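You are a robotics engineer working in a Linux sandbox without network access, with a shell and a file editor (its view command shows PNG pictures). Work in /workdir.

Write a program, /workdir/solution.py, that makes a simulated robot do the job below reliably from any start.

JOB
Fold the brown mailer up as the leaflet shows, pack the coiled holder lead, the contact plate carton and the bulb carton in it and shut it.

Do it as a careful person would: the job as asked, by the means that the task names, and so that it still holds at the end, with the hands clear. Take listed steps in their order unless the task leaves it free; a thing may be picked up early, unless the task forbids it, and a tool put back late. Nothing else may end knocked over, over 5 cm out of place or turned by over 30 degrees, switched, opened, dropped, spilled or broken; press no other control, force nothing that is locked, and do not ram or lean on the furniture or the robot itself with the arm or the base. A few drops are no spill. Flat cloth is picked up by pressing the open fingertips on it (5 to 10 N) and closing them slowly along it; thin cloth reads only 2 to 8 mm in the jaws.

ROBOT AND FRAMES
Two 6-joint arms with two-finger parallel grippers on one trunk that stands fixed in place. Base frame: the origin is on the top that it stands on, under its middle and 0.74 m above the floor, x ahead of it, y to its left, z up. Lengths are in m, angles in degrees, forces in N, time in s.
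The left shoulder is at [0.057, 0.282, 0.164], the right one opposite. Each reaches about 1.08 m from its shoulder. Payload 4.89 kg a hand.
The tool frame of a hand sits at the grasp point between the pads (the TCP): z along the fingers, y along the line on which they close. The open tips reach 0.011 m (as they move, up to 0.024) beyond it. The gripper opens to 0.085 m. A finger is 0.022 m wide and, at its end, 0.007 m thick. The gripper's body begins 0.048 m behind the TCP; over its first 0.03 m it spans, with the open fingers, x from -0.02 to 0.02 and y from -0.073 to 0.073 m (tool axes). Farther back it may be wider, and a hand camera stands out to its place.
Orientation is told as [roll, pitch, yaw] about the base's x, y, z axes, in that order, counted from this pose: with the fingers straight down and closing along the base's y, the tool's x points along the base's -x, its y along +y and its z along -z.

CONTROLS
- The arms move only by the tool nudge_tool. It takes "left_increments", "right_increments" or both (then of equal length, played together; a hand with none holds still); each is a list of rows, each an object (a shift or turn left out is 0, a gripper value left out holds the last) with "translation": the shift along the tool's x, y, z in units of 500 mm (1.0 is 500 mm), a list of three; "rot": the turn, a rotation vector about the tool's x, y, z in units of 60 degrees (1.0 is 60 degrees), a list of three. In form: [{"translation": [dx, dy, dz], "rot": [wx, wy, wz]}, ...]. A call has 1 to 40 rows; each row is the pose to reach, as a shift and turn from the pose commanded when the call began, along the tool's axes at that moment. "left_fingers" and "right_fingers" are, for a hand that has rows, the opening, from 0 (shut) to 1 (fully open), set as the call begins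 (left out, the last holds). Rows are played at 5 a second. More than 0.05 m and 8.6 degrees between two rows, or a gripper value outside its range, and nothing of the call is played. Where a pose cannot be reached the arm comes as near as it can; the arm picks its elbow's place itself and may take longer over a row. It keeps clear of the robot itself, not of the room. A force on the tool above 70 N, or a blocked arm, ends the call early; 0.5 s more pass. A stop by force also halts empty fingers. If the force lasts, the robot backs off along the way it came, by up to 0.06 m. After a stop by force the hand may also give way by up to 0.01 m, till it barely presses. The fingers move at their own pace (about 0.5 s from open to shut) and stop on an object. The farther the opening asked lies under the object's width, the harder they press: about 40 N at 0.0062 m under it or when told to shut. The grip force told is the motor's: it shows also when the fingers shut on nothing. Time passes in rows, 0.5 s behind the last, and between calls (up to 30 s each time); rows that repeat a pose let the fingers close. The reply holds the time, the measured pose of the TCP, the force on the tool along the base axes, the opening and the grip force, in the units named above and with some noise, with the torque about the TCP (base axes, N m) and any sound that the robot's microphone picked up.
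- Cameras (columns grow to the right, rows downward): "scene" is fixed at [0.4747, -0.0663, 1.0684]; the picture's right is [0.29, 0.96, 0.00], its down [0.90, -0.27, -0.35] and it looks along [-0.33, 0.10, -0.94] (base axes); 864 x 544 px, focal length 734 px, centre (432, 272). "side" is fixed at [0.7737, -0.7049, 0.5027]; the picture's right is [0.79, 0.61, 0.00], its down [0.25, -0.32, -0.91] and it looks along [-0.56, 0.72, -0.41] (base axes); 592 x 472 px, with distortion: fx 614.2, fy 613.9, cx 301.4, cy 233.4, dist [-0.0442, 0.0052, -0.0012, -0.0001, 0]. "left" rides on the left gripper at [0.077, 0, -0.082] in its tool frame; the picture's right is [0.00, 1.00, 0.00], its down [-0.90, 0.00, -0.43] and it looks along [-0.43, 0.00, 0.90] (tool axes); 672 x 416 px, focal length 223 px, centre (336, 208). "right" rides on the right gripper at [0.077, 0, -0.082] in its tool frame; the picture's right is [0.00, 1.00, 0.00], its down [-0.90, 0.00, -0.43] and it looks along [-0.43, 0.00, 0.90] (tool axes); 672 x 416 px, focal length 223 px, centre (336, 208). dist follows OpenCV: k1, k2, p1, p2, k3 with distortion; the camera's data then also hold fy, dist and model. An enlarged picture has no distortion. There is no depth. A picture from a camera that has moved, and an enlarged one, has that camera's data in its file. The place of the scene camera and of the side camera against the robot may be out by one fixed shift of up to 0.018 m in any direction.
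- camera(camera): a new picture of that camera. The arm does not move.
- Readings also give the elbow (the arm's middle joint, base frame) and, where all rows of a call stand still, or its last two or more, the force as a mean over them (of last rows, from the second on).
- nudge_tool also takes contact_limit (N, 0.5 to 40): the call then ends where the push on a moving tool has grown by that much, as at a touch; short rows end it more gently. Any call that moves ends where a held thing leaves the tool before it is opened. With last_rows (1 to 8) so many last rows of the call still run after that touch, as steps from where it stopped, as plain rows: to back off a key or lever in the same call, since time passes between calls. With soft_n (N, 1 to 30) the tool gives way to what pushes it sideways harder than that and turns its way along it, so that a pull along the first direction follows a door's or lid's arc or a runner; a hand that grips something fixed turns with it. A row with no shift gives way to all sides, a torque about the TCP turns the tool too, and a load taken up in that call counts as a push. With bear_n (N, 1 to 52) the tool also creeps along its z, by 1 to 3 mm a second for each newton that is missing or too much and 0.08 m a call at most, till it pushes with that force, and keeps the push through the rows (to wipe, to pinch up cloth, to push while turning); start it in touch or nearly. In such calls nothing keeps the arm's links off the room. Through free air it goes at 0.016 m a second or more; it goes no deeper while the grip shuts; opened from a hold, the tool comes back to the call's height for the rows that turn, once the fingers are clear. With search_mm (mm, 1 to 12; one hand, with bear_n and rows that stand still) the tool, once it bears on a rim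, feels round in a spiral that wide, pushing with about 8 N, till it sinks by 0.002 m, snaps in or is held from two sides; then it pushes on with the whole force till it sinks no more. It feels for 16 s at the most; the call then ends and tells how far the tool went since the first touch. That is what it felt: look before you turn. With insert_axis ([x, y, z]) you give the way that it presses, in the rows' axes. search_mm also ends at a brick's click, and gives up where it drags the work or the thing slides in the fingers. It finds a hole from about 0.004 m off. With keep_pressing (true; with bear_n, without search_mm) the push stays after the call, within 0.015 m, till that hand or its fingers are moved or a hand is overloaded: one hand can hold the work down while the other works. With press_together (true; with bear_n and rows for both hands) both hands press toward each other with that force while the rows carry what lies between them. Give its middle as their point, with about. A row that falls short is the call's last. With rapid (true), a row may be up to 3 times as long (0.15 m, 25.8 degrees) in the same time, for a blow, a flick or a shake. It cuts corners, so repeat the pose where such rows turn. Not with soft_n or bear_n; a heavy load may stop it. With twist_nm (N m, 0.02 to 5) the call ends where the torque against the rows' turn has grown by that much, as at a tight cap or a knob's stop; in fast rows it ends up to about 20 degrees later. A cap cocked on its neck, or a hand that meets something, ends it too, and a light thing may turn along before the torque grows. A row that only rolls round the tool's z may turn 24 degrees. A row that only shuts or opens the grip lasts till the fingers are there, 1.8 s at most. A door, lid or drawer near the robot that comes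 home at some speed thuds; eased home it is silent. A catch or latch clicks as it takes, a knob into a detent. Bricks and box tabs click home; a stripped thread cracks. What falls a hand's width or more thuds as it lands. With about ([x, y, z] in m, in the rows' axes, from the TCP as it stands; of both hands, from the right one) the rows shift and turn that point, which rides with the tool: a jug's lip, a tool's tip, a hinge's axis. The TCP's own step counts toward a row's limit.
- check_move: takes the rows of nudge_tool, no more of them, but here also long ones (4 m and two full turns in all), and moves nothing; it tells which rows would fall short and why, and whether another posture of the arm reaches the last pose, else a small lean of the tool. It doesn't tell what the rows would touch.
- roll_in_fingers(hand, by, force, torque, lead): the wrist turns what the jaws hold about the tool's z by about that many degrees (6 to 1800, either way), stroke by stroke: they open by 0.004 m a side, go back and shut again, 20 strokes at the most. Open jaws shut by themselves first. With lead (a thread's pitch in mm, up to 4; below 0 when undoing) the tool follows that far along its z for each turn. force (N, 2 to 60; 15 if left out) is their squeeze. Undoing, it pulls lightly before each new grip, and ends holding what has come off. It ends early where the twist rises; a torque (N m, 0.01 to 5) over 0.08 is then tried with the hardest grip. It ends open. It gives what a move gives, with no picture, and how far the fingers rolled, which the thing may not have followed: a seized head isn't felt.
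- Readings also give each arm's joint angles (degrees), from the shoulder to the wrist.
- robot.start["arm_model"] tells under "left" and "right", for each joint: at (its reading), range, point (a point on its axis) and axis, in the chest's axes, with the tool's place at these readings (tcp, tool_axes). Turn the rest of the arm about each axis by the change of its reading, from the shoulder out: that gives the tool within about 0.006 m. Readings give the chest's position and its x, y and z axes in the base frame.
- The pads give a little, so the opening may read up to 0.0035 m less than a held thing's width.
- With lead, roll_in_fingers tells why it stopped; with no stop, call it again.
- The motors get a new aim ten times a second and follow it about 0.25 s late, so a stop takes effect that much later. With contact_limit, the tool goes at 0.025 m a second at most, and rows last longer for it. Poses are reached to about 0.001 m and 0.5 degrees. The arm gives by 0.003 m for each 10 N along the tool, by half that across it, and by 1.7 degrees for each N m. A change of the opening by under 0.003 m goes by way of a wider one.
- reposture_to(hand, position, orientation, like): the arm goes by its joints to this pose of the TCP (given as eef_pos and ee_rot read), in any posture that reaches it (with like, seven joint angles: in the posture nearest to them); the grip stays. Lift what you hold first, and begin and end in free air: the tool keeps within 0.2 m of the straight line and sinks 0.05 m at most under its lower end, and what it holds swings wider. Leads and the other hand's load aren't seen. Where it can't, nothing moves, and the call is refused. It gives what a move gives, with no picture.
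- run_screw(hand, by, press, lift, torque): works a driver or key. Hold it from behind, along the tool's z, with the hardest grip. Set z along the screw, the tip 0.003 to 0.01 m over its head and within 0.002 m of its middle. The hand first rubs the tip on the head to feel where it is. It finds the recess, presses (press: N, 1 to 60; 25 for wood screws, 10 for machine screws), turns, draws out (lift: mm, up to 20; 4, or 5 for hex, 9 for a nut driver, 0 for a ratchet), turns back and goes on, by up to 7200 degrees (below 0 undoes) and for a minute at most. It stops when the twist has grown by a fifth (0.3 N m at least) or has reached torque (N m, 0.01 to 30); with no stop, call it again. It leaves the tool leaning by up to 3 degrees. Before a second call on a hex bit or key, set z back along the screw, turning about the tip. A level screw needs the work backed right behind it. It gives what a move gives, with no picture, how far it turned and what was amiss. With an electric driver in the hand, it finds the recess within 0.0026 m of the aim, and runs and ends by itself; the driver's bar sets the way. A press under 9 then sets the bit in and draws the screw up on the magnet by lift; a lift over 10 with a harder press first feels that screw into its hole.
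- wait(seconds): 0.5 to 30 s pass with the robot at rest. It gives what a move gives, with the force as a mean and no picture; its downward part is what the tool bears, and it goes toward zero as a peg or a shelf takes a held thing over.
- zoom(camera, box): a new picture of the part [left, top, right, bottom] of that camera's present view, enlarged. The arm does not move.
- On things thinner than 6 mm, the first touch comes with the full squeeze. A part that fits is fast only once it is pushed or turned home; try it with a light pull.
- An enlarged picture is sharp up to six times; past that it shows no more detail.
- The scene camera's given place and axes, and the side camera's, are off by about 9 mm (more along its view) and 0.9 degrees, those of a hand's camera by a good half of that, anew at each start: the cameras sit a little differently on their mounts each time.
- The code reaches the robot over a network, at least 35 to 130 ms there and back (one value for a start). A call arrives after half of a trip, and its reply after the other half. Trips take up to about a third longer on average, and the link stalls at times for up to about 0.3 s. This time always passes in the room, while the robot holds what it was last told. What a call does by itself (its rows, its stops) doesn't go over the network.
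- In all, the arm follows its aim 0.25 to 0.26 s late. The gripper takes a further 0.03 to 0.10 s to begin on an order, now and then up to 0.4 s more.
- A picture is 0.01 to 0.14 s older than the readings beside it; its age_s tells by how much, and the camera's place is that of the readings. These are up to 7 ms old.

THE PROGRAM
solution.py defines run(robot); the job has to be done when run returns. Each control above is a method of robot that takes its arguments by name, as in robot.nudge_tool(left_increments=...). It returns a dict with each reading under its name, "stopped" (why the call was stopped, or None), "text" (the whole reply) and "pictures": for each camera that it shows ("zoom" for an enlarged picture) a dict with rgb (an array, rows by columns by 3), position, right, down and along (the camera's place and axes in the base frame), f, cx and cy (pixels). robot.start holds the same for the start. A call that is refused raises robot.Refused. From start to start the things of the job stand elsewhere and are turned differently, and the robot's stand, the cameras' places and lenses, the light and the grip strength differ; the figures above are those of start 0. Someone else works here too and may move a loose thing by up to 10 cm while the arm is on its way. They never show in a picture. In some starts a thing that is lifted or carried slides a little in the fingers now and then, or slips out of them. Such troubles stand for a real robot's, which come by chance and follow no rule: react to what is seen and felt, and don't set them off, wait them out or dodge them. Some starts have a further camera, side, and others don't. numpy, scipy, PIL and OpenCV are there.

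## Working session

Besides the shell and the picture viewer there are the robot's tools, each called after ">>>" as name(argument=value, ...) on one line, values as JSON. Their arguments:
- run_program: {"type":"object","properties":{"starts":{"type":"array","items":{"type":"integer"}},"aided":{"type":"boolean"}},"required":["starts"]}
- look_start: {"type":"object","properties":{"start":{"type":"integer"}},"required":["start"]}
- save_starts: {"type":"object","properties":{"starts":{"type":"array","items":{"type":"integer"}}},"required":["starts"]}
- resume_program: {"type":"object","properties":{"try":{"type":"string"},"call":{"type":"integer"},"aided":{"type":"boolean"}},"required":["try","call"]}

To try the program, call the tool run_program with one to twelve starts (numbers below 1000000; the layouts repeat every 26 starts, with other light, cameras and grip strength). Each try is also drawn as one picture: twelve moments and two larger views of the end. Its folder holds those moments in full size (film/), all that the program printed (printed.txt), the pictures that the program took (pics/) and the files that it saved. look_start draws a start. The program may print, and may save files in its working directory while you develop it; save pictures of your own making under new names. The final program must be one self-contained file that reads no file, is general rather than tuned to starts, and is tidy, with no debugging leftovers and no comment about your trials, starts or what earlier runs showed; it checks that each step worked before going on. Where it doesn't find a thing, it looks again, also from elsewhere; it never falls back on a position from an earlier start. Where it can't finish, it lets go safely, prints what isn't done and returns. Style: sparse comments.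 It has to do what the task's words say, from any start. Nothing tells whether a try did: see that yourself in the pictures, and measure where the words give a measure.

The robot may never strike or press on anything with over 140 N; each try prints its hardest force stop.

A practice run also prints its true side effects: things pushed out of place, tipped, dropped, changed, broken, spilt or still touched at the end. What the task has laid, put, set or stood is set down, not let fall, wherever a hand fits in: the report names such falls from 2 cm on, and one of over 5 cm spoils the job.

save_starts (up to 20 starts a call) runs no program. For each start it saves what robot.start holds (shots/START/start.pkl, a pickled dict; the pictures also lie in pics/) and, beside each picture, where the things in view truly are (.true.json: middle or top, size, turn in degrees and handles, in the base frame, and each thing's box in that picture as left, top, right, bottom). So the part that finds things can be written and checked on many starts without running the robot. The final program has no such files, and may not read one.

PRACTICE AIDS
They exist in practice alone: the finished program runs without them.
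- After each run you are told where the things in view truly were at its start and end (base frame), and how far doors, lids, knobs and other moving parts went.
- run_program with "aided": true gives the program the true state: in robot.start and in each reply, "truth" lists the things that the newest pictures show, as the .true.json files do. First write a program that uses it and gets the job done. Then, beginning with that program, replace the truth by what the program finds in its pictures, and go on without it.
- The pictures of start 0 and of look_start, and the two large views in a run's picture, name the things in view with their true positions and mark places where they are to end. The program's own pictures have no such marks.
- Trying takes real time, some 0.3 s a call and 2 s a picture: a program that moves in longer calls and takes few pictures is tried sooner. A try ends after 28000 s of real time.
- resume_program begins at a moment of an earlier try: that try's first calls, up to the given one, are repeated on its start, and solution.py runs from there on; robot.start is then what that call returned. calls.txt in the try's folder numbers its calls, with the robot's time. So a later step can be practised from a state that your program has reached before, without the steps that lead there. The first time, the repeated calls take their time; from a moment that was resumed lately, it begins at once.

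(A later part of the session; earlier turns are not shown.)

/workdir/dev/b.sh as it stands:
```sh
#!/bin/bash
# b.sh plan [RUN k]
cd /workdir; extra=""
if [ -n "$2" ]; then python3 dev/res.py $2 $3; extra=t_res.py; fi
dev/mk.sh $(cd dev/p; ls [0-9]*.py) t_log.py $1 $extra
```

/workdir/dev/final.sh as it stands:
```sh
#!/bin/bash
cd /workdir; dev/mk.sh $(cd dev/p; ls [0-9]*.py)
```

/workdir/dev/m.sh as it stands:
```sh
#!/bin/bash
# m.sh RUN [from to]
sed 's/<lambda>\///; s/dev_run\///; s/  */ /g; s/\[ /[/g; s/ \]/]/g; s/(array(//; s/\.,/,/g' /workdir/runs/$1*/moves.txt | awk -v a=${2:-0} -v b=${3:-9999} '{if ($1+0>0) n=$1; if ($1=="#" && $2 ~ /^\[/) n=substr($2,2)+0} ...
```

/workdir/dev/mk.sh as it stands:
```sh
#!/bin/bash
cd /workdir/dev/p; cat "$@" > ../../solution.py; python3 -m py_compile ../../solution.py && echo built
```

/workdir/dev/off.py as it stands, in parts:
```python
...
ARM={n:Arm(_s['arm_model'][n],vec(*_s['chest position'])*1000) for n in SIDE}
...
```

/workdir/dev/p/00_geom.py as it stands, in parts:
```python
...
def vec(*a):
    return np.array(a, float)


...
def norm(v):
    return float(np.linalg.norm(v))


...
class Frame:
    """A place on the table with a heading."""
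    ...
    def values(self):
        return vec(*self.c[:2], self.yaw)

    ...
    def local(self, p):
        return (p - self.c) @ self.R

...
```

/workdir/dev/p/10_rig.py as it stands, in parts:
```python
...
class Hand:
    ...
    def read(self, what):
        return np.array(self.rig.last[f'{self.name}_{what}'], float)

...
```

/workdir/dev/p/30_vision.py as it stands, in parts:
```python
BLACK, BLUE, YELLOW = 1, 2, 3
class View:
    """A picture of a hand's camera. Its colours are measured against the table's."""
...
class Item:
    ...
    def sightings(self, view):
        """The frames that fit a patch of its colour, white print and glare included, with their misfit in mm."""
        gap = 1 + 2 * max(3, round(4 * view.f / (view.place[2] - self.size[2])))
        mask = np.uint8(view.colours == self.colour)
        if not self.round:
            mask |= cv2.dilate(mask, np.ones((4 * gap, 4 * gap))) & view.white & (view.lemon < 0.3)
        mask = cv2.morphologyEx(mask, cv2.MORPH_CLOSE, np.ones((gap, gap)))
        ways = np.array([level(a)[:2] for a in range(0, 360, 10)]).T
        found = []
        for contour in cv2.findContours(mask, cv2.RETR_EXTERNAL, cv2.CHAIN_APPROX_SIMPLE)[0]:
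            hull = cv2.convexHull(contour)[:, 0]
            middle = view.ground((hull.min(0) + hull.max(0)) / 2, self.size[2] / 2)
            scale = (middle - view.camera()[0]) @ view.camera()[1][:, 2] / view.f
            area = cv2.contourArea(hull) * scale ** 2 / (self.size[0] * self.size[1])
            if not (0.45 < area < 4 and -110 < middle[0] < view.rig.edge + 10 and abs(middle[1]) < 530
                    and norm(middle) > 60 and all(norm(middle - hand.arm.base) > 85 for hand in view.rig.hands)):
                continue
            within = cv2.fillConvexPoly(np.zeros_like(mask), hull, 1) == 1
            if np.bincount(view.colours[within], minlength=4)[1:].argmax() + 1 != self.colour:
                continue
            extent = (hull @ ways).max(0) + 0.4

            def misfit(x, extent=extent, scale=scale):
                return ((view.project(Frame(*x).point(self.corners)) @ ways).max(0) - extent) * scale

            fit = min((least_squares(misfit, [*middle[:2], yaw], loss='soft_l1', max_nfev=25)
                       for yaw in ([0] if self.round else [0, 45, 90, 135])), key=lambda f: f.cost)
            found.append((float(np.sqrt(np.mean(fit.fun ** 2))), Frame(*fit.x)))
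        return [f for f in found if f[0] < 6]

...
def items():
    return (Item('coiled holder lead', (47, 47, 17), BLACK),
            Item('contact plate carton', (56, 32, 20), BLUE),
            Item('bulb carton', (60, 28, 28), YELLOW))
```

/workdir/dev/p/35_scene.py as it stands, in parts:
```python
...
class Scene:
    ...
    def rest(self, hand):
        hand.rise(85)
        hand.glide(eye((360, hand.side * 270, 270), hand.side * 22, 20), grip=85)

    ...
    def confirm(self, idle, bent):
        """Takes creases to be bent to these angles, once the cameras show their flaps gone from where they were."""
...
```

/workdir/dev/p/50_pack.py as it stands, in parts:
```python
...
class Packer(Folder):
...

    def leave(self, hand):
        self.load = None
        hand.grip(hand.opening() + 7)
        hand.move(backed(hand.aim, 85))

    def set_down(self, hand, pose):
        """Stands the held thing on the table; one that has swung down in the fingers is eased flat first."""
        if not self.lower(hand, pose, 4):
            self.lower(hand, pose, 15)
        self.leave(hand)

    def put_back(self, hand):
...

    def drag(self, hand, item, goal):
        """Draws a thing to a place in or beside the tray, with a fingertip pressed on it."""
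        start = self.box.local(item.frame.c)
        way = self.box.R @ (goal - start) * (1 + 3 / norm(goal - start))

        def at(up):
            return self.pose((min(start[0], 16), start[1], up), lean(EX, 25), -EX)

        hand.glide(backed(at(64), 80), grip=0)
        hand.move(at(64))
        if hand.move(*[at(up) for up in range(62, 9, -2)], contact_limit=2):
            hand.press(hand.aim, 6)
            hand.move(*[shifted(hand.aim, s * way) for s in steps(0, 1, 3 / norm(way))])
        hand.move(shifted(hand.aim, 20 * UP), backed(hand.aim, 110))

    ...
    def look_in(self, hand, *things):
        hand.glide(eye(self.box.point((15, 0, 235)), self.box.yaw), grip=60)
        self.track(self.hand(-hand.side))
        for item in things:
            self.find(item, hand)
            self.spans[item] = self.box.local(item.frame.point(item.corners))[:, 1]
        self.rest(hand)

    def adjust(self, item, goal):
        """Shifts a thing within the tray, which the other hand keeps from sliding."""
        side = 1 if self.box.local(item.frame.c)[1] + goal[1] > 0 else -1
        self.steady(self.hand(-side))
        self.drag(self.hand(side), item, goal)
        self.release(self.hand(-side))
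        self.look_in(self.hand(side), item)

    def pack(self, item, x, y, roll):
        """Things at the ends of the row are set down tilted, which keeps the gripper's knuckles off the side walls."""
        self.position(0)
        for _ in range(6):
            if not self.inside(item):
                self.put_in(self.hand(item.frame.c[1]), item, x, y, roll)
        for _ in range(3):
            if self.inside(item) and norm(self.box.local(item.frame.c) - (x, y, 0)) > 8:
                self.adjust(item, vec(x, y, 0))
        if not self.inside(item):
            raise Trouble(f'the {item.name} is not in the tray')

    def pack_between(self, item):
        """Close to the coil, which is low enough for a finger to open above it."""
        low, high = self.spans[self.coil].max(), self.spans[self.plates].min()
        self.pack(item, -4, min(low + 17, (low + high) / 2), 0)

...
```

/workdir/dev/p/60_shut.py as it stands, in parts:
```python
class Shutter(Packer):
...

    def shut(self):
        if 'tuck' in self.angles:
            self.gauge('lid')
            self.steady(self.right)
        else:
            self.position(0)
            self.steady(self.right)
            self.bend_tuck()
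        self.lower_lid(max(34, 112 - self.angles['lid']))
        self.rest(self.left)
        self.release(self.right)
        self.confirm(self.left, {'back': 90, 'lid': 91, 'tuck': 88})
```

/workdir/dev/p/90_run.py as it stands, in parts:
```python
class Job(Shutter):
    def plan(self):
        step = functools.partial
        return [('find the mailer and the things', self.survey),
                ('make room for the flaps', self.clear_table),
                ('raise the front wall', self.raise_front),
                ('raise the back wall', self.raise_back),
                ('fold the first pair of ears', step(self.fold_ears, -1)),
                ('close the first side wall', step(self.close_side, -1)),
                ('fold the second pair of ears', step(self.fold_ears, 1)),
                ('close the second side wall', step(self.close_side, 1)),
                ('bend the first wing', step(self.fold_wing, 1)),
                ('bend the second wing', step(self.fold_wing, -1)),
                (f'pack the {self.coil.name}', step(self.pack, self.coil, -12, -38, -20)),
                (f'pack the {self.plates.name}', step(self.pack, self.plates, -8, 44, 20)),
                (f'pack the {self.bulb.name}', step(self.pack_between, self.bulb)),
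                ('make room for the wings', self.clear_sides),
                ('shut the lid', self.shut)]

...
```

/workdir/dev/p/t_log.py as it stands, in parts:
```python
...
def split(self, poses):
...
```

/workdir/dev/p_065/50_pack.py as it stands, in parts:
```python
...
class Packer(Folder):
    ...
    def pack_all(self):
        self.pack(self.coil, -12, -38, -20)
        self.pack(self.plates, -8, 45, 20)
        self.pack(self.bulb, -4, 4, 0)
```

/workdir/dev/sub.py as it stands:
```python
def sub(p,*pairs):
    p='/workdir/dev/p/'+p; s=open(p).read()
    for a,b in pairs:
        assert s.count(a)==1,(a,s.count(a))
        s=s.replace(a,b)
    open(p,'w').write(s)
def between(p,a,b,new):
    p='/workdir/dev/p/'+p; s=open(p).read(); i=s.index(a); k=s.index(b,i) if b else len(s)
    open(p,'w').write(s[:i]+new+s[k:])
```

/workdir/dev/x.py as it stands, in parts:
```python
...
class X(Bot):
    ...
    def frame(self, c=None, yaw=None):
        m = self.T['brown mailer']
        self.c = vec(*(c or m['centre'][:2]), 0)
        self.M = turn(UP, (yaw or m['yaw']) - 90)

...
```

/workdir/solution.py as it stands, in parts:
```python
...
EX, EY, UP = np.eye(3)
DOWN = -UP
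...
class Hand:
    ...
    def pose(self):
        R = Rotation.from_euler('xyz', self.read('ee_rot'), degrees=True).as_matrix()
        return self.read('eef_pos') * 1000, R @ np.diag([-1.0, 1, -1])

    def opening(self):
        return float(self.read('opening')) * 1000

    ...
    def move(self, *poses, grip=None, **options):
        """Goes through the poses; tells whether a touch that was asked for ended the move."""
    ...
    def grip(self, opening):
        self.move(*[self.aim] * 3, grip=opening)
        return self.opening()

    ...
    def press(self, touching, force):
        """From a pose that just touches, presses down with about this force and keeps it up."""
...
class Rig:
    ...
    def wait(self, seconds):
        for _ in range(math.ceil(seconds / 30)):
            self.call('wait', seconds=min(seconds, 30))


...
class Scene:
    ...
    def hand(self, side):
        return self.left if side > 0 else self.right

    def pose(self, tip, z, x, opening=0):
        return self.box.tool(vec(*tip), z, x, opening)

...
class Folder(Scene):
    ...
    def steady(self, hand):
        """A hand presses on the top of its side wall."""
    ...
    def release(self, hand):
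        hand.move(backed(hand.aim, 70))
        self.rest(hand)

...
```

```bash
cd /workdir; cat > dev/tray_eval.py <<'E'
"""tray_eval.py RUN.. : sightings in the look_in views with all three things packed"""
exec(open('/workdir/dev/off.py').read())
for r in sys.argv[1:]:
  for run in sorted(glob.glob(f'/workdir/runs/{r}*')):
    if not os.path.exists(run+'/dev.pkl'): continue
    last=-9
    for s in pickle.load(open(run+'/dev.pkl','rb'))['shots']:
        if s['cast'] is None or s['box'] is None: continue
        v=View(types.SimpleNamespace(edge=s['edge'],hands=[types.SimpleNamespace(arm=a) for a in ARM.values()]),s['pic'],types.SimpleNamespace(name=s['hand'],mount=s['mount'],cast=s['cast']))
        b=Frame(*s['box']); T=s['truth']
        if norm(b.local(v.place)-(15,0,235))>12 or s['n']-last<6 or not all(i.name in T and norm(vec(*T[i.name]['centre'])*1000-b.c)<80 for i in items()): continue
        last=s['n']; out=[]
        for it in items():
            c=vec(*T[it.name]['centre'])*1000
            out.append(it.name[:5]+' '+' '.join(f"{m:.1f}:{(g.c-c)[:2].round().astype(int)}" for m,g in it.sightings(v)))
        print(run[-11:],s['n'],' | '.join(out))
E
python3 dev/tray_eval.py 066 067 068 072 074 > /tmp/before.txt
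python3 - <<'E'
exec(open('dev/sub.py').read())
sub('30_vision.py', ("""        mask = cv2.morphologyEx(mask, cv2.MORPH_CLOSE, np.ones((gap, gap)))
""", """        if self.colour == BLUE:  # the yellow carton has a blue stripe
            yellow = cv2.morphologyEx(np.uint8(view.colours == YELLOW), cv2.MORPH_OPEN, np.ones((3, 3)))
            mask &= 1 - cv2.dilate(yellow, np.ones((2 * gap + 1, 2 * gap + 1)))
        mask = cv2.morphologyEx(mask, cv2.MORPH_CLOSE, np.ones((gap, gap)))
"""))
E
python3 dev/tray_eval.py 066 067 068 072 074 > /tmp/after.txt; paste -d'|' /tmp/before.txt <(cut -d'|' -f2 /tmp/after.txt)
```

```text
/066_start0 426 coile 0.8:[1 0] | conta 3.5:[-1 -3] | bulb  3.6:[ 0 -5]| conta 3.5:[-1 -3] 
/066_start3 378 coile 1.1:[1 0] | conta 3.5:[ 1 -3] | bulb  1.7:[ 0 -3]| conta 3.5:[ 1 -3] 
/066_start6 337 coile 0.5:[1 0] | conta 2.1:[0 2] | bulb  1.9:[ 0 -3]| conta 2.1:[0 2] 
/066_start8 392 coile 1.5:[0 1] | conta 1.5:[0 2] | bulb  1.6:[-1  2]| conta 1.5:[0 2] 
/067_start1 361 coile 1.7:[1 2] | conta 1.4:[0 3] | bulb  1.5:[ 0 -2]| conta 1.4:[0 3] 
067_start10 373 coile 1.7:[1 3] | conta 1.9:[0 3] | bulb  1.5:[0 3]| conta 1.9:[0 3] 
067_start13 355 coile 1.1:[0 2] | conta 2.0:[0 3] | bulb  2.6:[-1 -1]| conta 2.0:[0 3] 
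067_start15 400 coile 1.1:[1 2] | conta 1.2:[0 4] | bulb  1.8:[ 0 -1]| conta 1.2:[0 4] 
/067_start4 369 coile 1.5:[1 0] | conta 3.7:[ 1 -4] | bulb  1.9:[0 3]| conta 3.8:[ 1 -4] 
/067_start7 355 coile 1.2:[1 2] | conta 1.2:[0 3] | bulb  1.8:[0 3]| conta 1.2:[0 3] 
068_start12 375 coile 1.1:[0 1] | conta 1.8:[0 2] | bulb  2.1:[-1  2]| conta 1.8:[0 2] 
/068_start5 325 coile 0.8:[0 0] | conta 3.6:[ 0 -1] | bulb  1.6:[-1 -1]| conta 3.6:[ 0 -1] 
/068_start9 371 coile 1.1:[1 1] | conta 2.0:[0 2] | bulb  2.0:[0 2]| conta 2.0:[0 2] 
072_start14 399 coile 2.4:[1 1] | conta 3.3:[ 5 -2] | bulb  4.0:[2 7]| conta 2.7:[2 0] 
072_start16 352 coile 2.2:[-1  1] | conta 2.4:[-1  3] | bulb  1.9:[-1  2]| conta 2.4:[-1  3] 
072_start17 371 coile 0.4:[ 2 -1] | conta 1.9:[2 2] | bulb  1.9:[1 1]| conta 1.9:[2 2] 
072_start19 341 coile 1.9:[2 2] | conta 1.4:[1 2] | bulb  1.8:[1 3]| conta 1.4:[1 2] 
072_start20 389 coile 0.4:[-1 -2] | conta 1.3:[-1  0] | bulb  1.8:[-2 -3]| conta 1.3:[-1  0] 
072_start21 332 coile 1.0:[1 1] | conta 3.7:[ 0 -3] | bulb  1.6:[ 0 -3]| conta 3.7:[ 0 -3] 
074_start16 375 coile 1.3:[0 1] | conta 1.9:[0 3] | bulb  2.1:[-1  2]| conta 1.9:[0 3] 
074_start16 382 coile 1.2:[0 2] | conta 2.0:[0 3] | bulb  2.0:[0 2]| conta 2.0:[0 3] 
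074_start16 402 coile 1.0:[-1  1] | conta 2.5:[ 2 -1] | bulb  3.4:[-1  6]| conta 3.1:[-1  1] 
074_start18 380 coile 1.6:[-1  0] | conta 2.0:[-1  1] | bulb  2.2:[0 1]| conta 2.0:[-1  1] 
074_start18 387 coile 1.6:[-1  1] | conta 1.5:[-1  1] | bulb  1.8:[0 2]| conta 1.5:[-1  1] 
074_start22 350 coile 1.4:[1 0] | conta 1.8:[0 1] | bulb  1.6:[ 0 -2]| conta 1.8:[0 1] 
074_start22 357 coile 1.3:[1 0] | conta 1.5:[0 1] | bulb  1.8:[ 0 -3]| conta 1.5:[0 1] 
074_start22 377 coile 1.2:[1 1] | conta  | bulb  1.3:[ 0 -4]| conta 2.3:[0 1] 
074_start24 364 coile 1.3:[-1  1] | conta 4.1:[-1 -1] | bulb  1.9:[-1  3]| conta 4.2:[-1 -1] 
074_start24 371 coile 1.1:[0 1] | conta 3.7:[ 0 -2] | bulb  1.7:[-1  3]| conta 4.0:[-1 -1] 
074_start25 360 coile 1.5:[1 0] | conta 3.0:[ 0 -1] | bulb  1.8:[1 3]| conta 3.2:[ 0 -1] 
074_start25 367 coile 1.2:[1 0] | conta 2.9:[ 1 -2] | bulb  1.8:[1 3]| conta 3.2:[ 1 -2] 
074_start33 371 coile 1.4:[1 2] | conta 2.2:[0 3] | bulb  3.7:[1 7]| conta 2.4:[0 3] 
074_start33 378 coile 1.4:[1 2] | conta 2.1:[0 3] | bulb  3.7:[1 7]| conta 2.3:[0 3] 
```

```bash
cd /workdir; python3 - <<'E'
exec(open('dev/sub.py').read())
sub('50_pack.py',
 ("""    def leave(self, hand):
        self.load = None
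        hand.grip(hand.opening() + 7)
""", """    def leave(self, hand, play=7):
        self.load = None
        hand.grip(hand.opening() + play)
"""),
 ("""                self.leave(hand)
                return self.look_in""", """                self.leave(hand, 7 if roll else 4.5)
                return self.look_in"""),
 ("""            hand.press(hand.aim, 6)
""", """            if helper:
                helper.press(helper.aim, 15)
            hand.press(hand.aim, 6)
"""),
 ("def drag(self, hand, item, goal):", "def drag(self, hand, item, goal, helper=None):"),
 ("""        side = 1 if self.box.local(item.frame.c)[1] + goal[1] > 0 else -1
        self.steady(self.hand(-side))
        self.drag(self.hand(side), item, goal)
        self.release(self.hand(-side))
        self.look_in(self.hand(side), item)
""", """        hand = self.hand(self.box.local(item.frame.c)[1] + goal[1])
        helper = self.hand(-hand.side)
        self.steady(helper)
        self.drag(hand, item, goal, helper)
        self.release(helper)
        self.look_in(hand, item)
"""),
 ("def pack(self, item, x, y, roll):", "def pack(self, item, x, y, roll, slack=8):"),
 ("(x, y, 0)) > 8:", "(x, y, 0)) > slack:"),
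 ("min(low + 17, (low + high) / 2), 0)", "min(low + 16, (low + high) / 2), 0, 20)"))
sub('90_run.py', ("self.plates, -8, 44, 20)", "self.plates, -8, 45, 20)"), ("self.coil, -12, -38, -20)", "self.coil, -12, -39.5, -20)"))
E
cat > dev/p/t_sq.py <<'E'
PROBE = ('step',)
PROBE_CAMS = ('side', 'scene', 'left')
def dev_plan(job):
    def step():
        self = job; hand = self.left
        def at(x, z): return self.pose((x, 10, z), DOWN, EY)
        hand.move(at(36, 120), at(-85, 100), at(-85, 46), grip=0)
        for x in (-72, -68, -65, -63, -61):
            hand.move(*[at(x, 46)] * 3)
        hand.move(at(-75, 46), at(-75, 46))
        hand.move(at(-61, 46), at(-61, 46))
        self.rig.wait(20)
        hand.move(at(-75, 46), at(-75, 46))
        hand.move(at(-85, 100))
        self.rig.wait(20)
        hand.move(at(-85, 110))
    return [('sq', step)]
E
dev/b.sh t_sq.py 074_start22 14; grep -o "'n': [0-9]*" solution.py; sed -i "s/'n': 39[0-9]/'n': 413/" solution.py
```

```text
resume 074_start22 call 389
built
'n': 389
```

>>> resume_program(try="074_start22", call=413, aided=true)

```text
start 22: the program ran to its end; ended at 814 s after 56 calls; force stops 0; side effects: kit box left roll is still touched; picture: runs/075_start22/film.png
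truly, at the start (base frame, m): brown mailer middle [0.201, -0.084, 0.002], turned 101.0 degrees; coiled holder lead middle [0.125, -0.301, 0.009], turned 155.0 degrees; brown mailer inside top [0.197, -0.085, 0.003], turned 101.0 degrees; contact plate carton middle [0.227, 0.169, 0.01], turned -138.0 degrees; bulb carton middle [0.234, 0.3, 0.014], turned 88.0 degrees; brown mailer left front ear middle [0.296, -0.17, 0.002], turned to -0.0 degrees (shut 90.0, open 0.0); brown mailer right front ear middle [0.258, 0.031, 0.002], turned to -0.0 degrees (shut 90.0, open 0.0)
truly, at the end (base frame, m): brown mailer middle [0.273, 0.002, 0.002], turned 90.0 degrees; brown mailer left wall top middle [0.274, -0.079, 0.057], turned to 89.6 degrees (shut 90.0, open 0.0); brown mailer left outer wall middle [0.274, -0.082, 0.029], turned to 89.5 degrees (shut 90.0, open 0.0); brown mailer left lid wing middle [0.273, -0.069, 0.035], turned to 93.2 degrees (shut 90.0, open 0.0); brown mailer left inner wall middle [0.274, -0.075, 0.03], turned to 89.7 degrees (shut 90.0, open 0.0); brown mailer lid middle [0.273, 0.002, 0.054], turned to 91.1 degrees (shut 90.0, open 0.0); brown mailer back wall middle [0.223, 0.001, 0.029], turned to 91.3 degrees (shut 90.0, open 0.0); brown mailer tuck flap middle [0.322, 0.002, 0.028], turned to 88.5 degrees (shut 90.0, open 0.0); brown mailer front wall middle [0.325, 0.002, 0.029], turned to 88.9 degrees (shut 90.0, open 0.0); brown mailer right wall top middle [0.273, 0.082, 0.057], turned to 90.6 degrees (shut 90.0, open 0.0); brown mailer right lid wing middle [0.272, 0.073, 0.035], turned to 93.2 degrees (shut 90.0, open 0.0); brown mailer right inner wall middle [0.273, 0.078, 0.03], turned to 88.6 degrees (shut 90.0, open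 0.0); brown mailer right outer wall middle [0.273, 0.085, 0.029], turned to 89.5 degrees (shut 90.0, open 0.0); leaflet middle [-0.188, 0.031, 0.133], turned 88.0 degrees
truly, parts that move: brown mailer left front ear turns from 90 (shut) to 0 (open) degrees: -0 at the start, -14.8 to 171.7 on the way, 89.5 at the end; brown mailer right front ear turns from 90 (shut) to 0 (open) degrees: -0 at the start, -14.8 to 167 on the way, 89.4 at the end; brown mailer left inner wall turns from 90 (shut) to 0 (open) degrees: -0 at the start, -0.4 to 109.7 on the way, 89.7 at the end; brown mailer left wall top turns from 90 (shut) to 0 (open) degrees: -0 at the start, -0.9 to 93.2 on the way, 89.6 at the end; brown mailer left outer wall turns from 90 (shut) to 0 (open) degrees: -0 at the start, -2.2 to 90.9 on the way, 89.5 at the end; brown mailer front wall turns from 90 (shut) to 0 (open) degrees: 0 at the start, 0 to 143.5 on the way, 88.9 at the end; brown mailer left back ear turns from 90 (shut) to 0 (open) degrees: 0 at the start, -6.4 to 162.1 on the way, 89.5 at the end; brown mailer back wall turns from 90 (shut) to 0 (open) degrees: -0 at the start, -0 to 139.5 on the way, 91.3 at the end
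DONE 441
```

```bash
cd /workdir; W=260 dev/m.sh 075 0 999 | sed 's/logged.step//; s/ l[bf]e=[0-9]*//g; s/ r[bf]e=[0-9]*//g; s/ [lr][iowt]=[0-9]*//g; s/ r \[[^]]*\]//'
```

```text
#== 0 sq at call 389
390  l [-86.1 8.4 46.6] F[0.4 -0.2 -0.5] o0.1 g20 F[-2.3 -0.4 15.8] o62.1 g5 | [0.273, 0.001, 0.002] B=86 F=89 lid=97 tuck flap=82
394  l [-71.1 11.1 45.9] F[0.6 -0.2 -0.2] o0.1 g21 F[-2.1 -0.7 16.8] o62.1 g5 | [0.273, 0.001, 0.002] B=86 F=89 lid=97 tuck flap=82
398  l [-68.4 9.7 45.5] F[0.4 0.2 0.1] o0.1 g21 F[-1.8 -0.8 16.7] o62.1 g5 | [0.273, 0.001, 0.002] B=86 F=89 lid=97 tuck flap=82
402  l [-64.5 9.7 46.8] F[-1.9 -0.2 -0.] o0.1 g20 F[-2.1 -0.8 16.6] o62.1 g5 | [0.273, 0.001, 0.002] B=88 F=89 lid=94 tuck flap=85
406  l [-63.2 9.5 46.8] F[-2.5 -0.1 2.4] o0.1 g21 F[-1.8 -0.7 16.8] o62.1 g5 | [0.273, 0.001, 0.002] B=90 F=89 lid=92 tuck flap=87
410  l [-61.6 9.7 46.7] F[-4.4 -0.1 3.9] o0.1 g20 F[-1.5 -0.4 16.4] o62.1 g5 | [0.273, 0.001, 0.002] B=91 F=89 lid=91 tuck flap=88
414  l [-73.7 10.1 46.4] F[1.6 0.6 0.5] o0.1 g21 F[-2.3 0.2 16.6] o62.1 g5 | [0.273, 0.001, 0.002] B=91 F=89 lid=91 tuck flap=88
418  l [-62.3 9.7 46.6] F[-0.8 -0.2 -0.1] o0.1 g21 F[-0.3 -0.4 16.6] o62.1 g5 | [0.273, 0.001, 0.002] B=91 F=89 lid=91 tuck flap=88
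422  F[-1. -0.5 16.1] o62.1 g5 | [0.273, 0.002, 0.002] B=91 F=89 lid=91 tuck flap=88
426  l [-74.8 10.4 45.] F[0.4 0.4 1.2] o0.1 g21 F[-0.1 -0.4 15.7] o62.1 g5 | [0.273, 0.002, 0.002] B=91 F=89 lid=91 tuck flap=88
430  l [-85.9 10.2 98.9] F[0.6 -0.6 -0.3] o0.1 g21 F[-0.8 -1.6 16.] o62.1 g5 | [0.273, 0.002, 0.002] B=91 F=89 lid=91 tuck flap=88
434  F[-0.5 -0.5 15.8] o62.1 g5 | [0.273, 0.002, 0.002] B=91 F=89 lid=91 tuck flap=88
438  l [-84.9 10.6 109.7] F[0.8 0.3 0.] o0.1 g21 F[-0.5 -0.1 16.4] o62.1 g5 | [0.273, 0.002, 0.002] B=91 F=89 lid=91 tuck flap=88
#END B=91 F=89 lid=91 tuck flap=88
```

```bash
cd /workdir; python3 - <<'E'
exec(open('dev/sub.py').read())
sub('60_shut.py',
 ("""    def shut(self):
""", """    def square_up(self):
        \"\"\"Nudges the front and the back wall upright, which the lid has pressed outward.\"\"\"
        way = (85, 100), (85, 46), (70, 46), (65, 46), (62, 46), (62, 46), (85, 46), (85, 100)
        self.left.move(*[self.pose((end * x, 30, z), DOWN, EY) for end in (1, -1) for x, z in way], grip=0)

    def shut(self):
"""),
 ("""        self.rest(self.left)
        self.release(self.right)
        self.confirm(self.left, {'back': 90, 'lid': 91, 'tuck': 88})""", """        self.square_up()
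        self.rest(self.left)
        self.release(self.right)
        self.confirm(self.left, {'front': 89, 'back': 90, 'lid': 91, 'tuck': 88})"""),
 ("""        self.rig.wait(20)
        hand.move(at(10""", """        self.rig.wait(15)
        hand.move(at(10"""))
E
cat > dev/jumps.py <<'E'
"""jumps.py RUN.. : true moves of things between logged pictures, with the calls in between"""
import pickle,glob,sys,os,re,numpy as np
for r in sys.argv[1:]:
  for run in sorted(glob.glob(f'/workdir/runs/{r}*')):
    if not os.path.exists(run+'/dev.pkl'): continue
    M=[l for l in open(run+'/moves.txt') if l[0].isdigit()]; last={}
    for s in pickle.load(open(run+'/dev.pkl','rb'))['shots']:
        for k in ('brown mailer','coiled holder lead','contact plate carton','bulb carton'):
            t=s['truth'].get(k)
            if not t: continue
            c=np.array(t['centre'])*1000
            if k in last and np.linalg.norm(c-last[k][1])>9:
                fs=[l.split()[1] for l in M if last[k][0]<int(l.split()[0])<=s['n']]
                if not any(w in f for f in fs for w in (('slide',) if k[1]=='r' else ('put_in','take','set_down','drag'))) or (k[1]!='r' and not any('leave' in f or 'drag' in f for f in fs) and c[2]<20):
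                    print(run[-11:],k[:7],last[k][0],last[k][1],'->',s['n'],c,list(dict.fromkeys(fs))[:6])
            last[k]=s['n'],c
E
python3 dev/jumps.py 063 064 065 066 067 068 072 074 | cut -c1-260
```

```text
063_start18 bulb ca 26 [224. 384.  14.] -> 35 [242. 390.  14.] ['park/take', 'clear_table/park', 'park/set_down']
063_start18 contact 58 [ 28. 292.  10.] -> 63 [-42. 328.  10.] ['park/take']
063_start18 contact 76 [-42. 328.  10.] -> 85 [177. 299.  10.] ['park/take', 'clear_table/park', 'park/set_down']
065_start11 bulb ca 27 [279. 168.  14.] -> 36 [263. 371.  14.] ['park/take', 'clear_table/park', 'park/set_down']
065_start11 coiled  49 [ 233. -263.    9.] -> 58 [ 237. -330.    9.] ['park/take', 'clear_table/park', 'park/set_down']
065_start11 coiled  267 [ 284. -196.   48.] -> 274 [259. -35.  12.] ['pack/put_in', 'put_in/set_down', 'put_in/look_in']
065_start11 contact 287 [284. 203.  49.] -> 294 [262.  46.  13.] ['pack/put_in', 'put_in/set_down', 'put_in/look_in']
065_start11 bulb ca 325 [284. 201.  54.] -> 332 [264.   7.  17.] ['pack/put_in', 'put_in/set_down', 'put_in/look_in']
/065_start2 bulb ca 32 [107. 242.  14.] -> 41 [237. 370.  14.] ['park/take', 'clear_table/park', 'park/set_down']
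/065_start2 coiled  250 [ 283. -198.   50.] -> 257 [256. -35.  12.] ['pack/put_in', 'put_in/set_down', 'put_in/look_in']
/065_start2 contact 270 [283. 201.  49.] -> 277 [261.  43.  13.] ['pack/put_in', 'put_in/set_down', 'put_in/look_in']
/065_start2 bulb ca 290 [282. 202.  54.] -> 297 [265.   5.  17.] ['pack/put_in', 'put_in/set_down', 'put_in/look_in']
065_start23 bulb ca 27 [291. 165.  14.] -> 36 [296. 331.  14.] ['park/take', 'clear_table/park', 'park/set_down']
065_start23 contact 47 [257. 250.  10.] -> 56 [235. 410.  10.] ['park/take', 'clear_table/park', 'park/set_down']
065_start23 coiled  69 [ 208. -242.    9.] -> 78 [ 234. -331.    9.] ['park/take', 'clear_table/park', 'park/set_down']
065_start23 coiled  290 [ 285. -199.   47.] -> 297 [257. -36.  12.] ['pack/put_in', 'put_in/set_down', 'put_in/look_in']
065_start23 contact 310 [285. 201.  51.] -> 317 [261.  44.  13.] ['pack/put_in', 'put_in/set_down', 'put_in/look_in']
065_start23 bulb ca 330 [284. 200.  54.] -> 337 [263.   5.  17.] ['pack/put_in', 'put_in/set_down', 'put_in/look_in']
/066_start0 bulb ca 29 [168. 298.  14.] -> 38 [232. 292.  14.] ['park/take', 'clear_table/park', 'park/set_down']
/066_start0 contact 125 [ 70. 237.  10.] -> 134 [235. 389.  10.] ['park/take', 'clear_table/park', 'park/set_down']
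/066_start0 coiled  374 [ 288. -199.   46.] -> 381 [262. -36.  12.] ['pack/put_in', 'put_in/set_down', 'put_in/look_in']
/066_start0 contact 394 [285. 202.  50.] -> 401 [264.  42.  13.] ['pack/put_in', 'put_in/set_down', 'put_in/look_in']
/066_start0 bulb ca 419 [287. 192.  51.] -> 426 [264.  -2.  17.] ['pack/put_in', 'put_in/set_down', 'put_in/look_in']
/066_start1 bulb ca 29 [176. 249.  14.] -> 38 [185. 270.  14.] ['park/take', 'clear_table/park', 'park/set_down']
/066_start1 contact 51 [ 72. 267.  10.] -> 56 [ -7. 302.  10.] ['park/take']
/066_start1 contact 73 [ -7. 302.  10.] -> 82 [246. 309.  10.] ['park/take', 'clear_table/park', 'park/set_down']
/066_start1 brown m 264 [218. -16.   2.] -> 312 [221.   1.   2.] ['present/hold', 'hold/pinch', 'logged/close_side', 'close_side/seat_tab', 'seat_tab/press', 'withdraw/back_off']
/066_start3 bulb ca 27 [187. 359.  14.] -> 32 [230. 284.  14.] ['park/take']
/066_start3 coiled  44 [  21. -194.    9.] -> 53 [ 214. -331.    9.] ['park/take', 'clear_table/park', 'park/set_down']
/066_start3 contact 90 [ 19. 272.  10.] -> 99 [244. 394.  10.] ['park/take', 'clear_table/park', 'park/set_down']
/066_start3 coiled  331 [ 233. -198.   49.] -> 338 [207. -35.  12.] ['pack/put_in', 'put_in/set_down', 'put_in/look_in']
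/066_start3 contact 351 [235. 200.  49.] -> 358 [211.  44.  13.] ['pack/put_in', 'put_in/set_down', 'put_in/look_in']
/066_start3 bulb ca 371 [236. 200.  54.] -> 378 [214.   3.  17.] ['pack/put_in', 'put_in/set_down', 'put_in/look_in']
/066_start4 contact 27 [ 97. 138.  10.] -> 36 [235. 270.  10.] ['park/take', 'clear_table/park', 'park/set_down']
/066_start4 coiled  49 [  30. -291.    9.] -> 58 [ 235. -329.    9.] ['park/take', 'clear_table/park', 'park/set_down']
/066_start4 bulb ca 94 [23. 99. 14.] -> 103 [232. 370.  14.] ['park/take', 'clear_table/park', 'park/set_down']
/066_start5 contact 33 [  9. 147.  10.] -> 42 [235. 311.  10.] ['park/take', 'clear_table/park', 'park/set_down']
/066_start6 coiled  32 [  74. -258.    9.] -> 41 [ 235. -331.    9.] ['park/take', 'clear_table/park', 'park/set_down']
/066_start6 bulb ca 59 [ -3. 142.  14.] -> 68 [234. 373.  14.] ['park/take', 'clear_table/park', 'park/set_down']
/066_start6 coiled  290 [ 287. -198.   50.] -> 297 [258. -36.  12.] ['pack/put_in', 'put_in/set_down', 'put_in/look_in']
/066_start6 contact 310 [281. 202.  50.] -> 317 [262.  45.  13.] ['pack/put_in', 'put_in/set_down', 'put_in/look_in']
/066_start6 bulb ca 330 [282. 202.  54.] -> 337 [265.   6.  17.] ['pack/put_in', 'put_in/set_down', 'put_in/look_in']
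/066_start7 contact 27 [258. 231.  10.] -> 36 [264. 271.  10.] ['park/take', 'clear_table/park', 'park/set_down']
/066_start7 coiled  47 [ 204. -221.    9.] -> 56 [ 234. -328.    9.] ['park/take', 'clear_table/park', 'park/set_down']
/066_start7 bulb ca 70 [103. 306.  14.] -> 79 [235. 368.  14.] ['park/take', 'clear_table/park', 'park/set_down']
/066_start8 bulb ca 29 [227. 257.  14.] -> 38 [237. 268.  14.] ['park/take', 'clear_table/park', 'park/set_down']
/066_start8 contact 54 [ 72. 213.  10.] -> 63 [236. 368.  10.] ['park/take', 'clear_table/park', 'park/set_down']
/066_start8 coiled  345 [ 283. -199.   50.] -> 352 [256. -36.  12.] ['pack/put_in', 'put_in/set_down', 'put_in/look_in']
/066_start8 contact 365 [282. 199.  51.] -> 372 [259.  43.  13.] ['pack/put_in', 'put_in/set_down', 'put_in/look_in']
/066_start8 bulb ca 385 [282. 200.  53.] -> 392 [264.   4.  17.] ['pack/put_in', 'put_in/set_down', 'put_in/look_in']
/067_start1 bulb ca 29 [176. 249.  14.] -> 38 [186. 269.  14.] ['park/take', 'clear_table/park', 'park/set_down']
/067_start1 contact 51 [ 72. 267.  10.] -> 60 [245. 308.  10.] ['park/take', 'clear_table/park', 'park/set_down']
/067_start1 bulb ca 75 [186. 269.  14.] -> 84 [245. 410.  14.] ['park/take', 'clear_table/park', 'park/set_down']
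/067_start1 coiled  314 [ 234. -199.   49.] -> 321 [206. -35.  12.] ['pack/put_in', 'put_in/set_down', 'put_in/look_in']
/067_start1 contact 334 [231. 200.  50.] -> 341 [210.  45.  13.] ['pack/put_in', 'put_in/set_down', 'put_in/look_in']
/067_start1 bulb ca 354 [233. 201.  53.] -> 361 [214.   6.  17.] ['pack/put_in', 'put_in/set_down', 'put_in/look_in']
067_start10 bulb ca 21 [256. 163.  14.] -> 27 [231. 190.  14.] ['park/take']
067_start10 bulb ca 27 [231. 190.  14.] -> 32 [202. 220.  14.] ['park/take']
067_start10 contact 42 [250. 259.  10.] -> 51 [266. 270.  10.] ['park/take', 'clear_table/park', 'park/set_down']
067_start10 bulb ca 62 [202. 220.  14.] -> 71 [237. 370.  14.] ['park/take', 'clear_table/park', 'park/set_down']
067_start10 coiled  84 [ 170. -282.    9.] -> 93 [ 236. -330.    9.] ['park/take', 'clear_table/park', 'park/set_down']
067_start10 coiled  326 [ 283. -198.   49.] -> 333 [257. -34.  12.] ['pack/put_in', 'put_in/set_down', 'put_in/look_in']
067_start10 contact 346 [284. 201.  50.] -> 353 [260.  45.  13.] ['pack/put_in', 'put_in/set_down', 'put_in/look_in']
067_start10 bulb ca 366 [282. 201.  53.] -> 373 [265.   6.  17.] ['pack/put_in', 'put_in/set_down', 'put_in/look_in']
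067_start13 bulb ca 27 [254. 176.  14.] -> 36 [244. 270.  14.] ['park/take', 'clear_table/park', 'park/set_down']
067_start13 coiled  47 [ 136. -281.    9.] -> 56 [ 213. -330.    9.] ['park/take', 'clear_table/park', 'park/set_down']
067_start13 contact 72 [ 32. 294.  10.] -> 81 [246. 370.  10.] ['park/take', 'clear_table/park', 'park/set_down']
067_start13 coiled  308 [ 234. -198.   50.] -> 315 [207. -36.  12.] ['pack/put_in', 'put_in/set_down', 'put_in/look_in']
067_start13 contact 328 [233. 200.  49.] -> 335 [211.  42.  13.] ['pack/put_in', 'put_in/set_down', 'put_in/look_in']
067_start13 bulb ca 348 [233. 200.  53.] -> 355 [217.   4.  17.] ['pack/put_in', 'put_in/set_down', 'put_in/look_in']
067_start15 bulb ca 27 [212. 228.  14.] -> 36 [214. 272.  14.] ['park/take', 'clear_table/park', 'park/set_down']
067_start15 contact 95 [ 58. 289.  10.] -> 104 [248. 348.  10.] ['park/take', 'clear_table/park', 'park/set_down']
067_start15 coiled  118 [  52. -224.    9.] -> 127 [ 212. -330.    9.] ['park/take', 'clear_table/park', 'park/set_down']
067_start15 coiled  353 [ 231. -198.   49.] -> 360 [207. -35.  12.] ['pack/put_in', 'put_in/set_down', 'put_in/look_in']
067_start15 contact 373 [235. 201.  49.] -> 380 [211.  46.  13.] ['pack/put_in', 'put_in/set_down', 'put_in/look_in']
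067_start15 bulb ca 393 [236. 203.  54.] -> 400 [216.   6.  17.] ['pack/put_in', 'put_in/set_down', 'put_in/look_in']
/067_start4 contact 27 [ 97. 138.  10.] -> 36 [235. 270.  10.] ['park/take', 'clear_table/park', 'park/set_down']
/067_start4 coiled  49 [  30. -291.    9.] -> 58 [ 234. -331.    9.] ['park/take', 'clear_table/park', 'park/set_down']
/067_start4 bulb ca 94 [23. 99. 14.] -> 103 [231. 371.  14.] ['park/take', 'clear_table/park', 'park/set_down']
/067_start4 coiled  322 [ 287. -198.   49.] -> 329 [259. -34.  12.] ['pack/put_in', 'put_in/set_down', 'put_in/look_in']
/067_start4 contact 342 [281. 201.  50.] -> 349 [261.  44.  13.] ['pack/put_in', 'put_in/set_down', 'put_in/look_in']
/067_start4 bulb ca 362 [283. 199.  54.] -> 369 [266.   3.  17.] ['pack/put_in', 'put_in/set_down', 'put_in/look_in']
/067_start5 contact 33 [  9. 147.  10.] -> 42 [235. 310.  10.] ['park/take', 'clear_table/park', 'park/set_down']
/067_start5 brown m 59 [242. -51.   2.] -> 90 [228. -43.   2.] ['raise_front/take_front', 'take_front/prise_front', 'take_front/pinch', 'rest/rise', 'take_front/rest', 'withdraw/back_off']
/067_start7 contact 27 [258. 231.  10.] -> 36 [265. 271.  10.] ['park/take', 'clear_table/park', 'park/set_down']
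/067_start7 coiled  47 [ 204. -221.    9.] -> 56 [ 234. -329.    9.] ['park/take', 'clear_table/park', 'park/set_down']
/067_start7 bulb ca 70 [103. 306.  14.] -> 79 [234. 368.  14.] ['park/take', 'clear_table/park', 'park/set_down']
/067_start7 coiled  308 [ 285. -197.   47.] -> 315 [258. -34.  12.] ['pack/put_in', 'put_in/set_down', 'put_in/look_in']
/067_start7 contact 328 [285. 203.  50.] -> 335 [263.  44.  13.] ['pack/put_in', 'put_in/set_down', 'put_in/look_in']
/067_start7 bulb ca 348 [286. 203.  53.] -> 355 [269.   7.  17.] ['pack/put_in', 'put_in/set_down', 'put_in/look_in']
/067_start9 contact 27 [220. 241.  10.] -> 31 [267. 274.  10.] ['park/take']
/067_start9 bulb ca 43 [122. 244.  14.] -> 52 [186. 270.  14.] ['park/take', 'clear_table/park', 'park/set_down']
/067_start9 coiled  68 [  14. -274.    9.] -> 77 [ 214. -329.    9.] ['park/take', 'clear_table/park', 'park/set_down']
068_start12 coiled  27 [ 273. -226.    9.] -> 36 [ 264. -329.    9.] ['park/take', 'clear_table/park', 'set_down/lower', 'park/set_down']
068_start12 contact 47 [157. 271.  10.] -> 56 [233. 271.  10.] ['park/take', 'clear_table/park', 'set_down/lower', 'park/set_down']
068_start12 bulb ca 74 [ 73. 250.  14.] -> 83 [236. 370.  14.] ['park/take', 'clear_table/park', 'set_down/lower', 'park/set_down']
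068_start12 coiled  328 [ 286. -199.   50.] -> 335 [259. -36.  12.] ['pack/put_in', 'set_down/lower', 'put_in/set_down', 'put_in/look_in']
068_start12 contact 348 [282. 201.  52.] -> 355 [261.  41.  13.] ['pack/put_in', 'set_down/lower', 'put_in/set_down', 'put_in/look_in']
068_start12 bulb ca 368 [284. 199.  52.] -> 375 [264.   3.  17.] ['pack/put_in', 'set_down/lower', 'put_in/set_down', 'put_in/look_in']
068_start14 bulb ca 27 [261. 217.  14.] -> 36 [265. 270.  14.] ['park/take', 'clear_table/park', 'set_down/lower', 'park/set_down']
068_start14 contact 47 [ 98. 234.  10.] -> 56 [234. 369.  10.] ['park/take', 'clear_table/park', 'set_down/lower', 'park/set_down']
068_start14 coiled  75 [  94. -273.    9.] -> 84 [ 234. -330.    9.] ['park/take', 'clear_table/park', 'set_down/lower', 'park/set_down']
068_start14 brown m 170 [270.   0.   2.] -> 184 [297. -39.   2.] ['logged/raise_back', 'raise_back/pinch', 'withdraw/back_off', 'withdraw/rest', 'rest/rise']
068_start14 coiled  376 [ 279. -197.   50.] -> 383 [272. -26.  12.] ['pack/put_in', 'rest/rise', 'put_in/rest']
068_start14 contact 403 [282. 203.  46.] -> 410 [259.  45.  13.] ['pack/put_in', 'set_down/lower', 'put_in/set_down', 'put_in/look_in']
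068_start14 bulb ca 437 [283. 203.  57.] -> 454 [269. 273.  14.] ['pack/put_in', 'put_back/rise', 'withdraw/put_back', 'set_down/lower', 'put_back/set_down', 'withdraw/back_off']
068_start14 bulb ca 471 [284. 201.  51.] -> 489 [270. 275.  14.] ['pack/put_in', 'put_back/rise', 'withdraw/put_back', 'set_down/lower', 'put_back/set_down', 'withdraw/back_off']
068_start16 bulb ca 29 [112. 203.  14.] -> 38 [236. 269.  14.] ['park/take', 'clear_table/park', 'set_down/lower', 'park/set_down']
068_start16 contact 51 [ 94. 285.  10.] -> 60 [234. 371.  10.] ['park/take', 'clear_table/park', 'set_down/lower', 'park/set_down']
068_start16 brown m 149 [267.  -1.   2.] -> 163 [316. -35.   2.] ['logged/raise_back', 'raise_back/pinch', 'withdraw/back_off', 'withdraw/rest', 'rest/rise']
068_start17 bulb ca 28 [228. 289.  14.] -> 37 [237. 291.  14.] ['park/take', 'clear_table/park', 'set_down/lower', 'park/set_down']
068_start17 coiled  50 [  71. -294.    9.] -> 59 [ 236. -330.    9.] ['park/take', 'clear_table/park', 'set_down/lower', 'park/set_down']
068_start17 contact 72 [ -6. 239.  10.] -> 84 [234. 390.  10.] ['park/take', 'clear_table/park', 'set_down/lower', 'park/set_down']
068_start17 brown m 108 [236.   8.   2.] -> 134 [222.  11.   2.] ['logged/raise_front', 'raise_front/prise_front', 'withdraw/back_off', 'withdraw/rest', 'rest/rise']
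068_start17 brown m 186 [271.  -1.   2.] -> 200 [284.  41.   2.] ['logged/raise_back', 'raise_back/pinch', 'withdraw/back_off', 'withdraw/rest', 'rest/rise']
068_start17 brown m 207 [284.  41.   2.] -> 218 [296.  58.   2.] ['logged/raise_back', 'raise_back/pinch', 'withdraw/back_off', 'withdraw/rest', 'rest/rise']
/068_start5 contact 33 [  9. 147.  10.] -> 42 [235. 312.  10.] ['park/take', 'clear_table/park', 'set_down/lower', 'park/set_down']
/068_start5 coiled  278 [ 281. -201.   50.] -> 285 [256. -36.  12.] ['pack/put_in', 'set_down/lower', 'put_in/set_down', 'put_in/look_in']
/068_start5 contact 298 [284. 198.  49.] -> 305 [261.  41.  13.] ['pack/put_in', 'set_down/lower', 'put_in/set_down', 'put_in/look_in']
/068_start5 bulb ca 318 [286. 197.  54.] -> 325 [266.   1.  17.] ['pack/put_in', 'set_down/lower', 'put_in/set_down', 'put_in/look_in']
/068_start9 contact 27 [220. 241.  10.] -> 36 [215. 270.  10.] ['park/take', 'clear_table/park', 'set_down/lower', 'park/set_down']
/068_start9 bulb ca 47 [122. 244.  14.] -> 56 [246. 350.  14.] ['park/take', 'clear_table/park', 'set_down/lower', 'park/set_down']
/068_start9 coiled  73 [  14. -274.    9.] -> 82 [ 211. -332.    9.] ['park/take', 'clear_table/park', 'set_down/lower', 'park/set_down']
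/068_start9 coiled  324 [ 230. -202.   44.] -> 331 [204. -37.  12.] ['pack/put_in', 'set_down/lower', 'put_in/set_down', 'put_in/look_in']
/068_start9 contact 344 [229. 197.  48.] -> 351 [206.  39.  13.] ['pack/put_in', 'set_down/lower', 'put_in/set_down', 'put_in/look_in']
/068_start9 bulb ca 364 [228. 195.  55.] -> 371 [213.   0.  17.] ['pack/put_in', 'set_down/lower', 'put_in/set_down', 'put_in/look_in']
072_start14 bulb ca 368 [265. 270.  14.] -> 377 [261. 201.  14.] ['put_in/take', 'rest/rise', 'put_in/rest', 'put_in/look_in']
072_start16 contact 358 [261.  51.  13.] -> 384 [272.  51.  13.] ['shut/steady', 'steady/press', 'bend_tuck/fly', 'shut/bend_tuck', 'bend_tuck/pinch', 'lower_lid/fly']
072_start19 bulb ca 31 [148. 235.  14.] -> 37 [233. 254.  14.] ['park/take']
072_start20 contact 70 [ 33. 265.  10.] -> 76 [-49. 288.  10.] ['park/take']
074_start16 bulb ca 29 [112. 203.  14.] -> 35 [165. 174.  14.] ['park/take']
074_start24 contact 306 [266. 409.  10.] -> 315 [188. 355.  10.] ['put_in/take', 'rest/rise', 'put_in/rest', 'put_in/look_in']
```

```bash
cd /workdir
cat > dev/lint.py <<'E'
import ast,collections,re
src=open('/workdir/solution.py').read(); tree=ast.parse(src)
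loads=collections.Counter(); stores=set()
for n in ast.walk(tree):
    if isinstance(n,ast.Name): (loads.update([n.id]) if isinstance(n.ctx,ast.Load) else stores.add(n.id))
    elif isinstance(n,ast.Attribute): (loads.update([n.attr]) if isinstance(n.ctx,ast.Load) else stores.add(n.attr))
    elif isinstance(n,(ast.FunctionDef,ast.ClassDef)): stores.add(n.name)
    elif isinstance(n,ast.alias): stores.add((n.asname or n.name).split('.')[0])
    elif isinstance(n,ast.arg): stores.add(n.arg)
    elif isinstance(n,ast.ExceptHandler) and n.name: stores.add(n.name)
import builtins
print('never read:',sorted(s for s in stores if not loads[s] and not s.startswith('_')))
print('undefined:',sorted({n.id for n in ast.walk(tree) if isinstance(n,ast.Name)}-stores-set(dir(builtins))))
for f in ast.walk(tree):
    if isinstance(f,ast.FunctionDef):
        L={n.id for n in ast.walk(f) if isinstance(n,ast.Name) and isinstance(n.ctx,ast.Load)}
        S={n.id for n in ast.walk(f) if isinstance(n,ast.Name) and isinstance(n.ctx,ast.Store)}|{a.arg for a in f.args.args}
        u=S-L-{'_','self'}
        if u: print('unused in',f.name,u)
print(len(src.split('\n')),'lines; over 130:',[i+1 for i,l in enumerate(src.split('\n')) if len(l)>130], 'over 120:',sum(len(l)>120 for l in src.split('\n')))
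E
dev/final.sh; python3 dev/lint.py
```

```text
built
never read: ['joints', 'run']
undefined: []
1408 lines; over 130: [1199] over 120: 18
```

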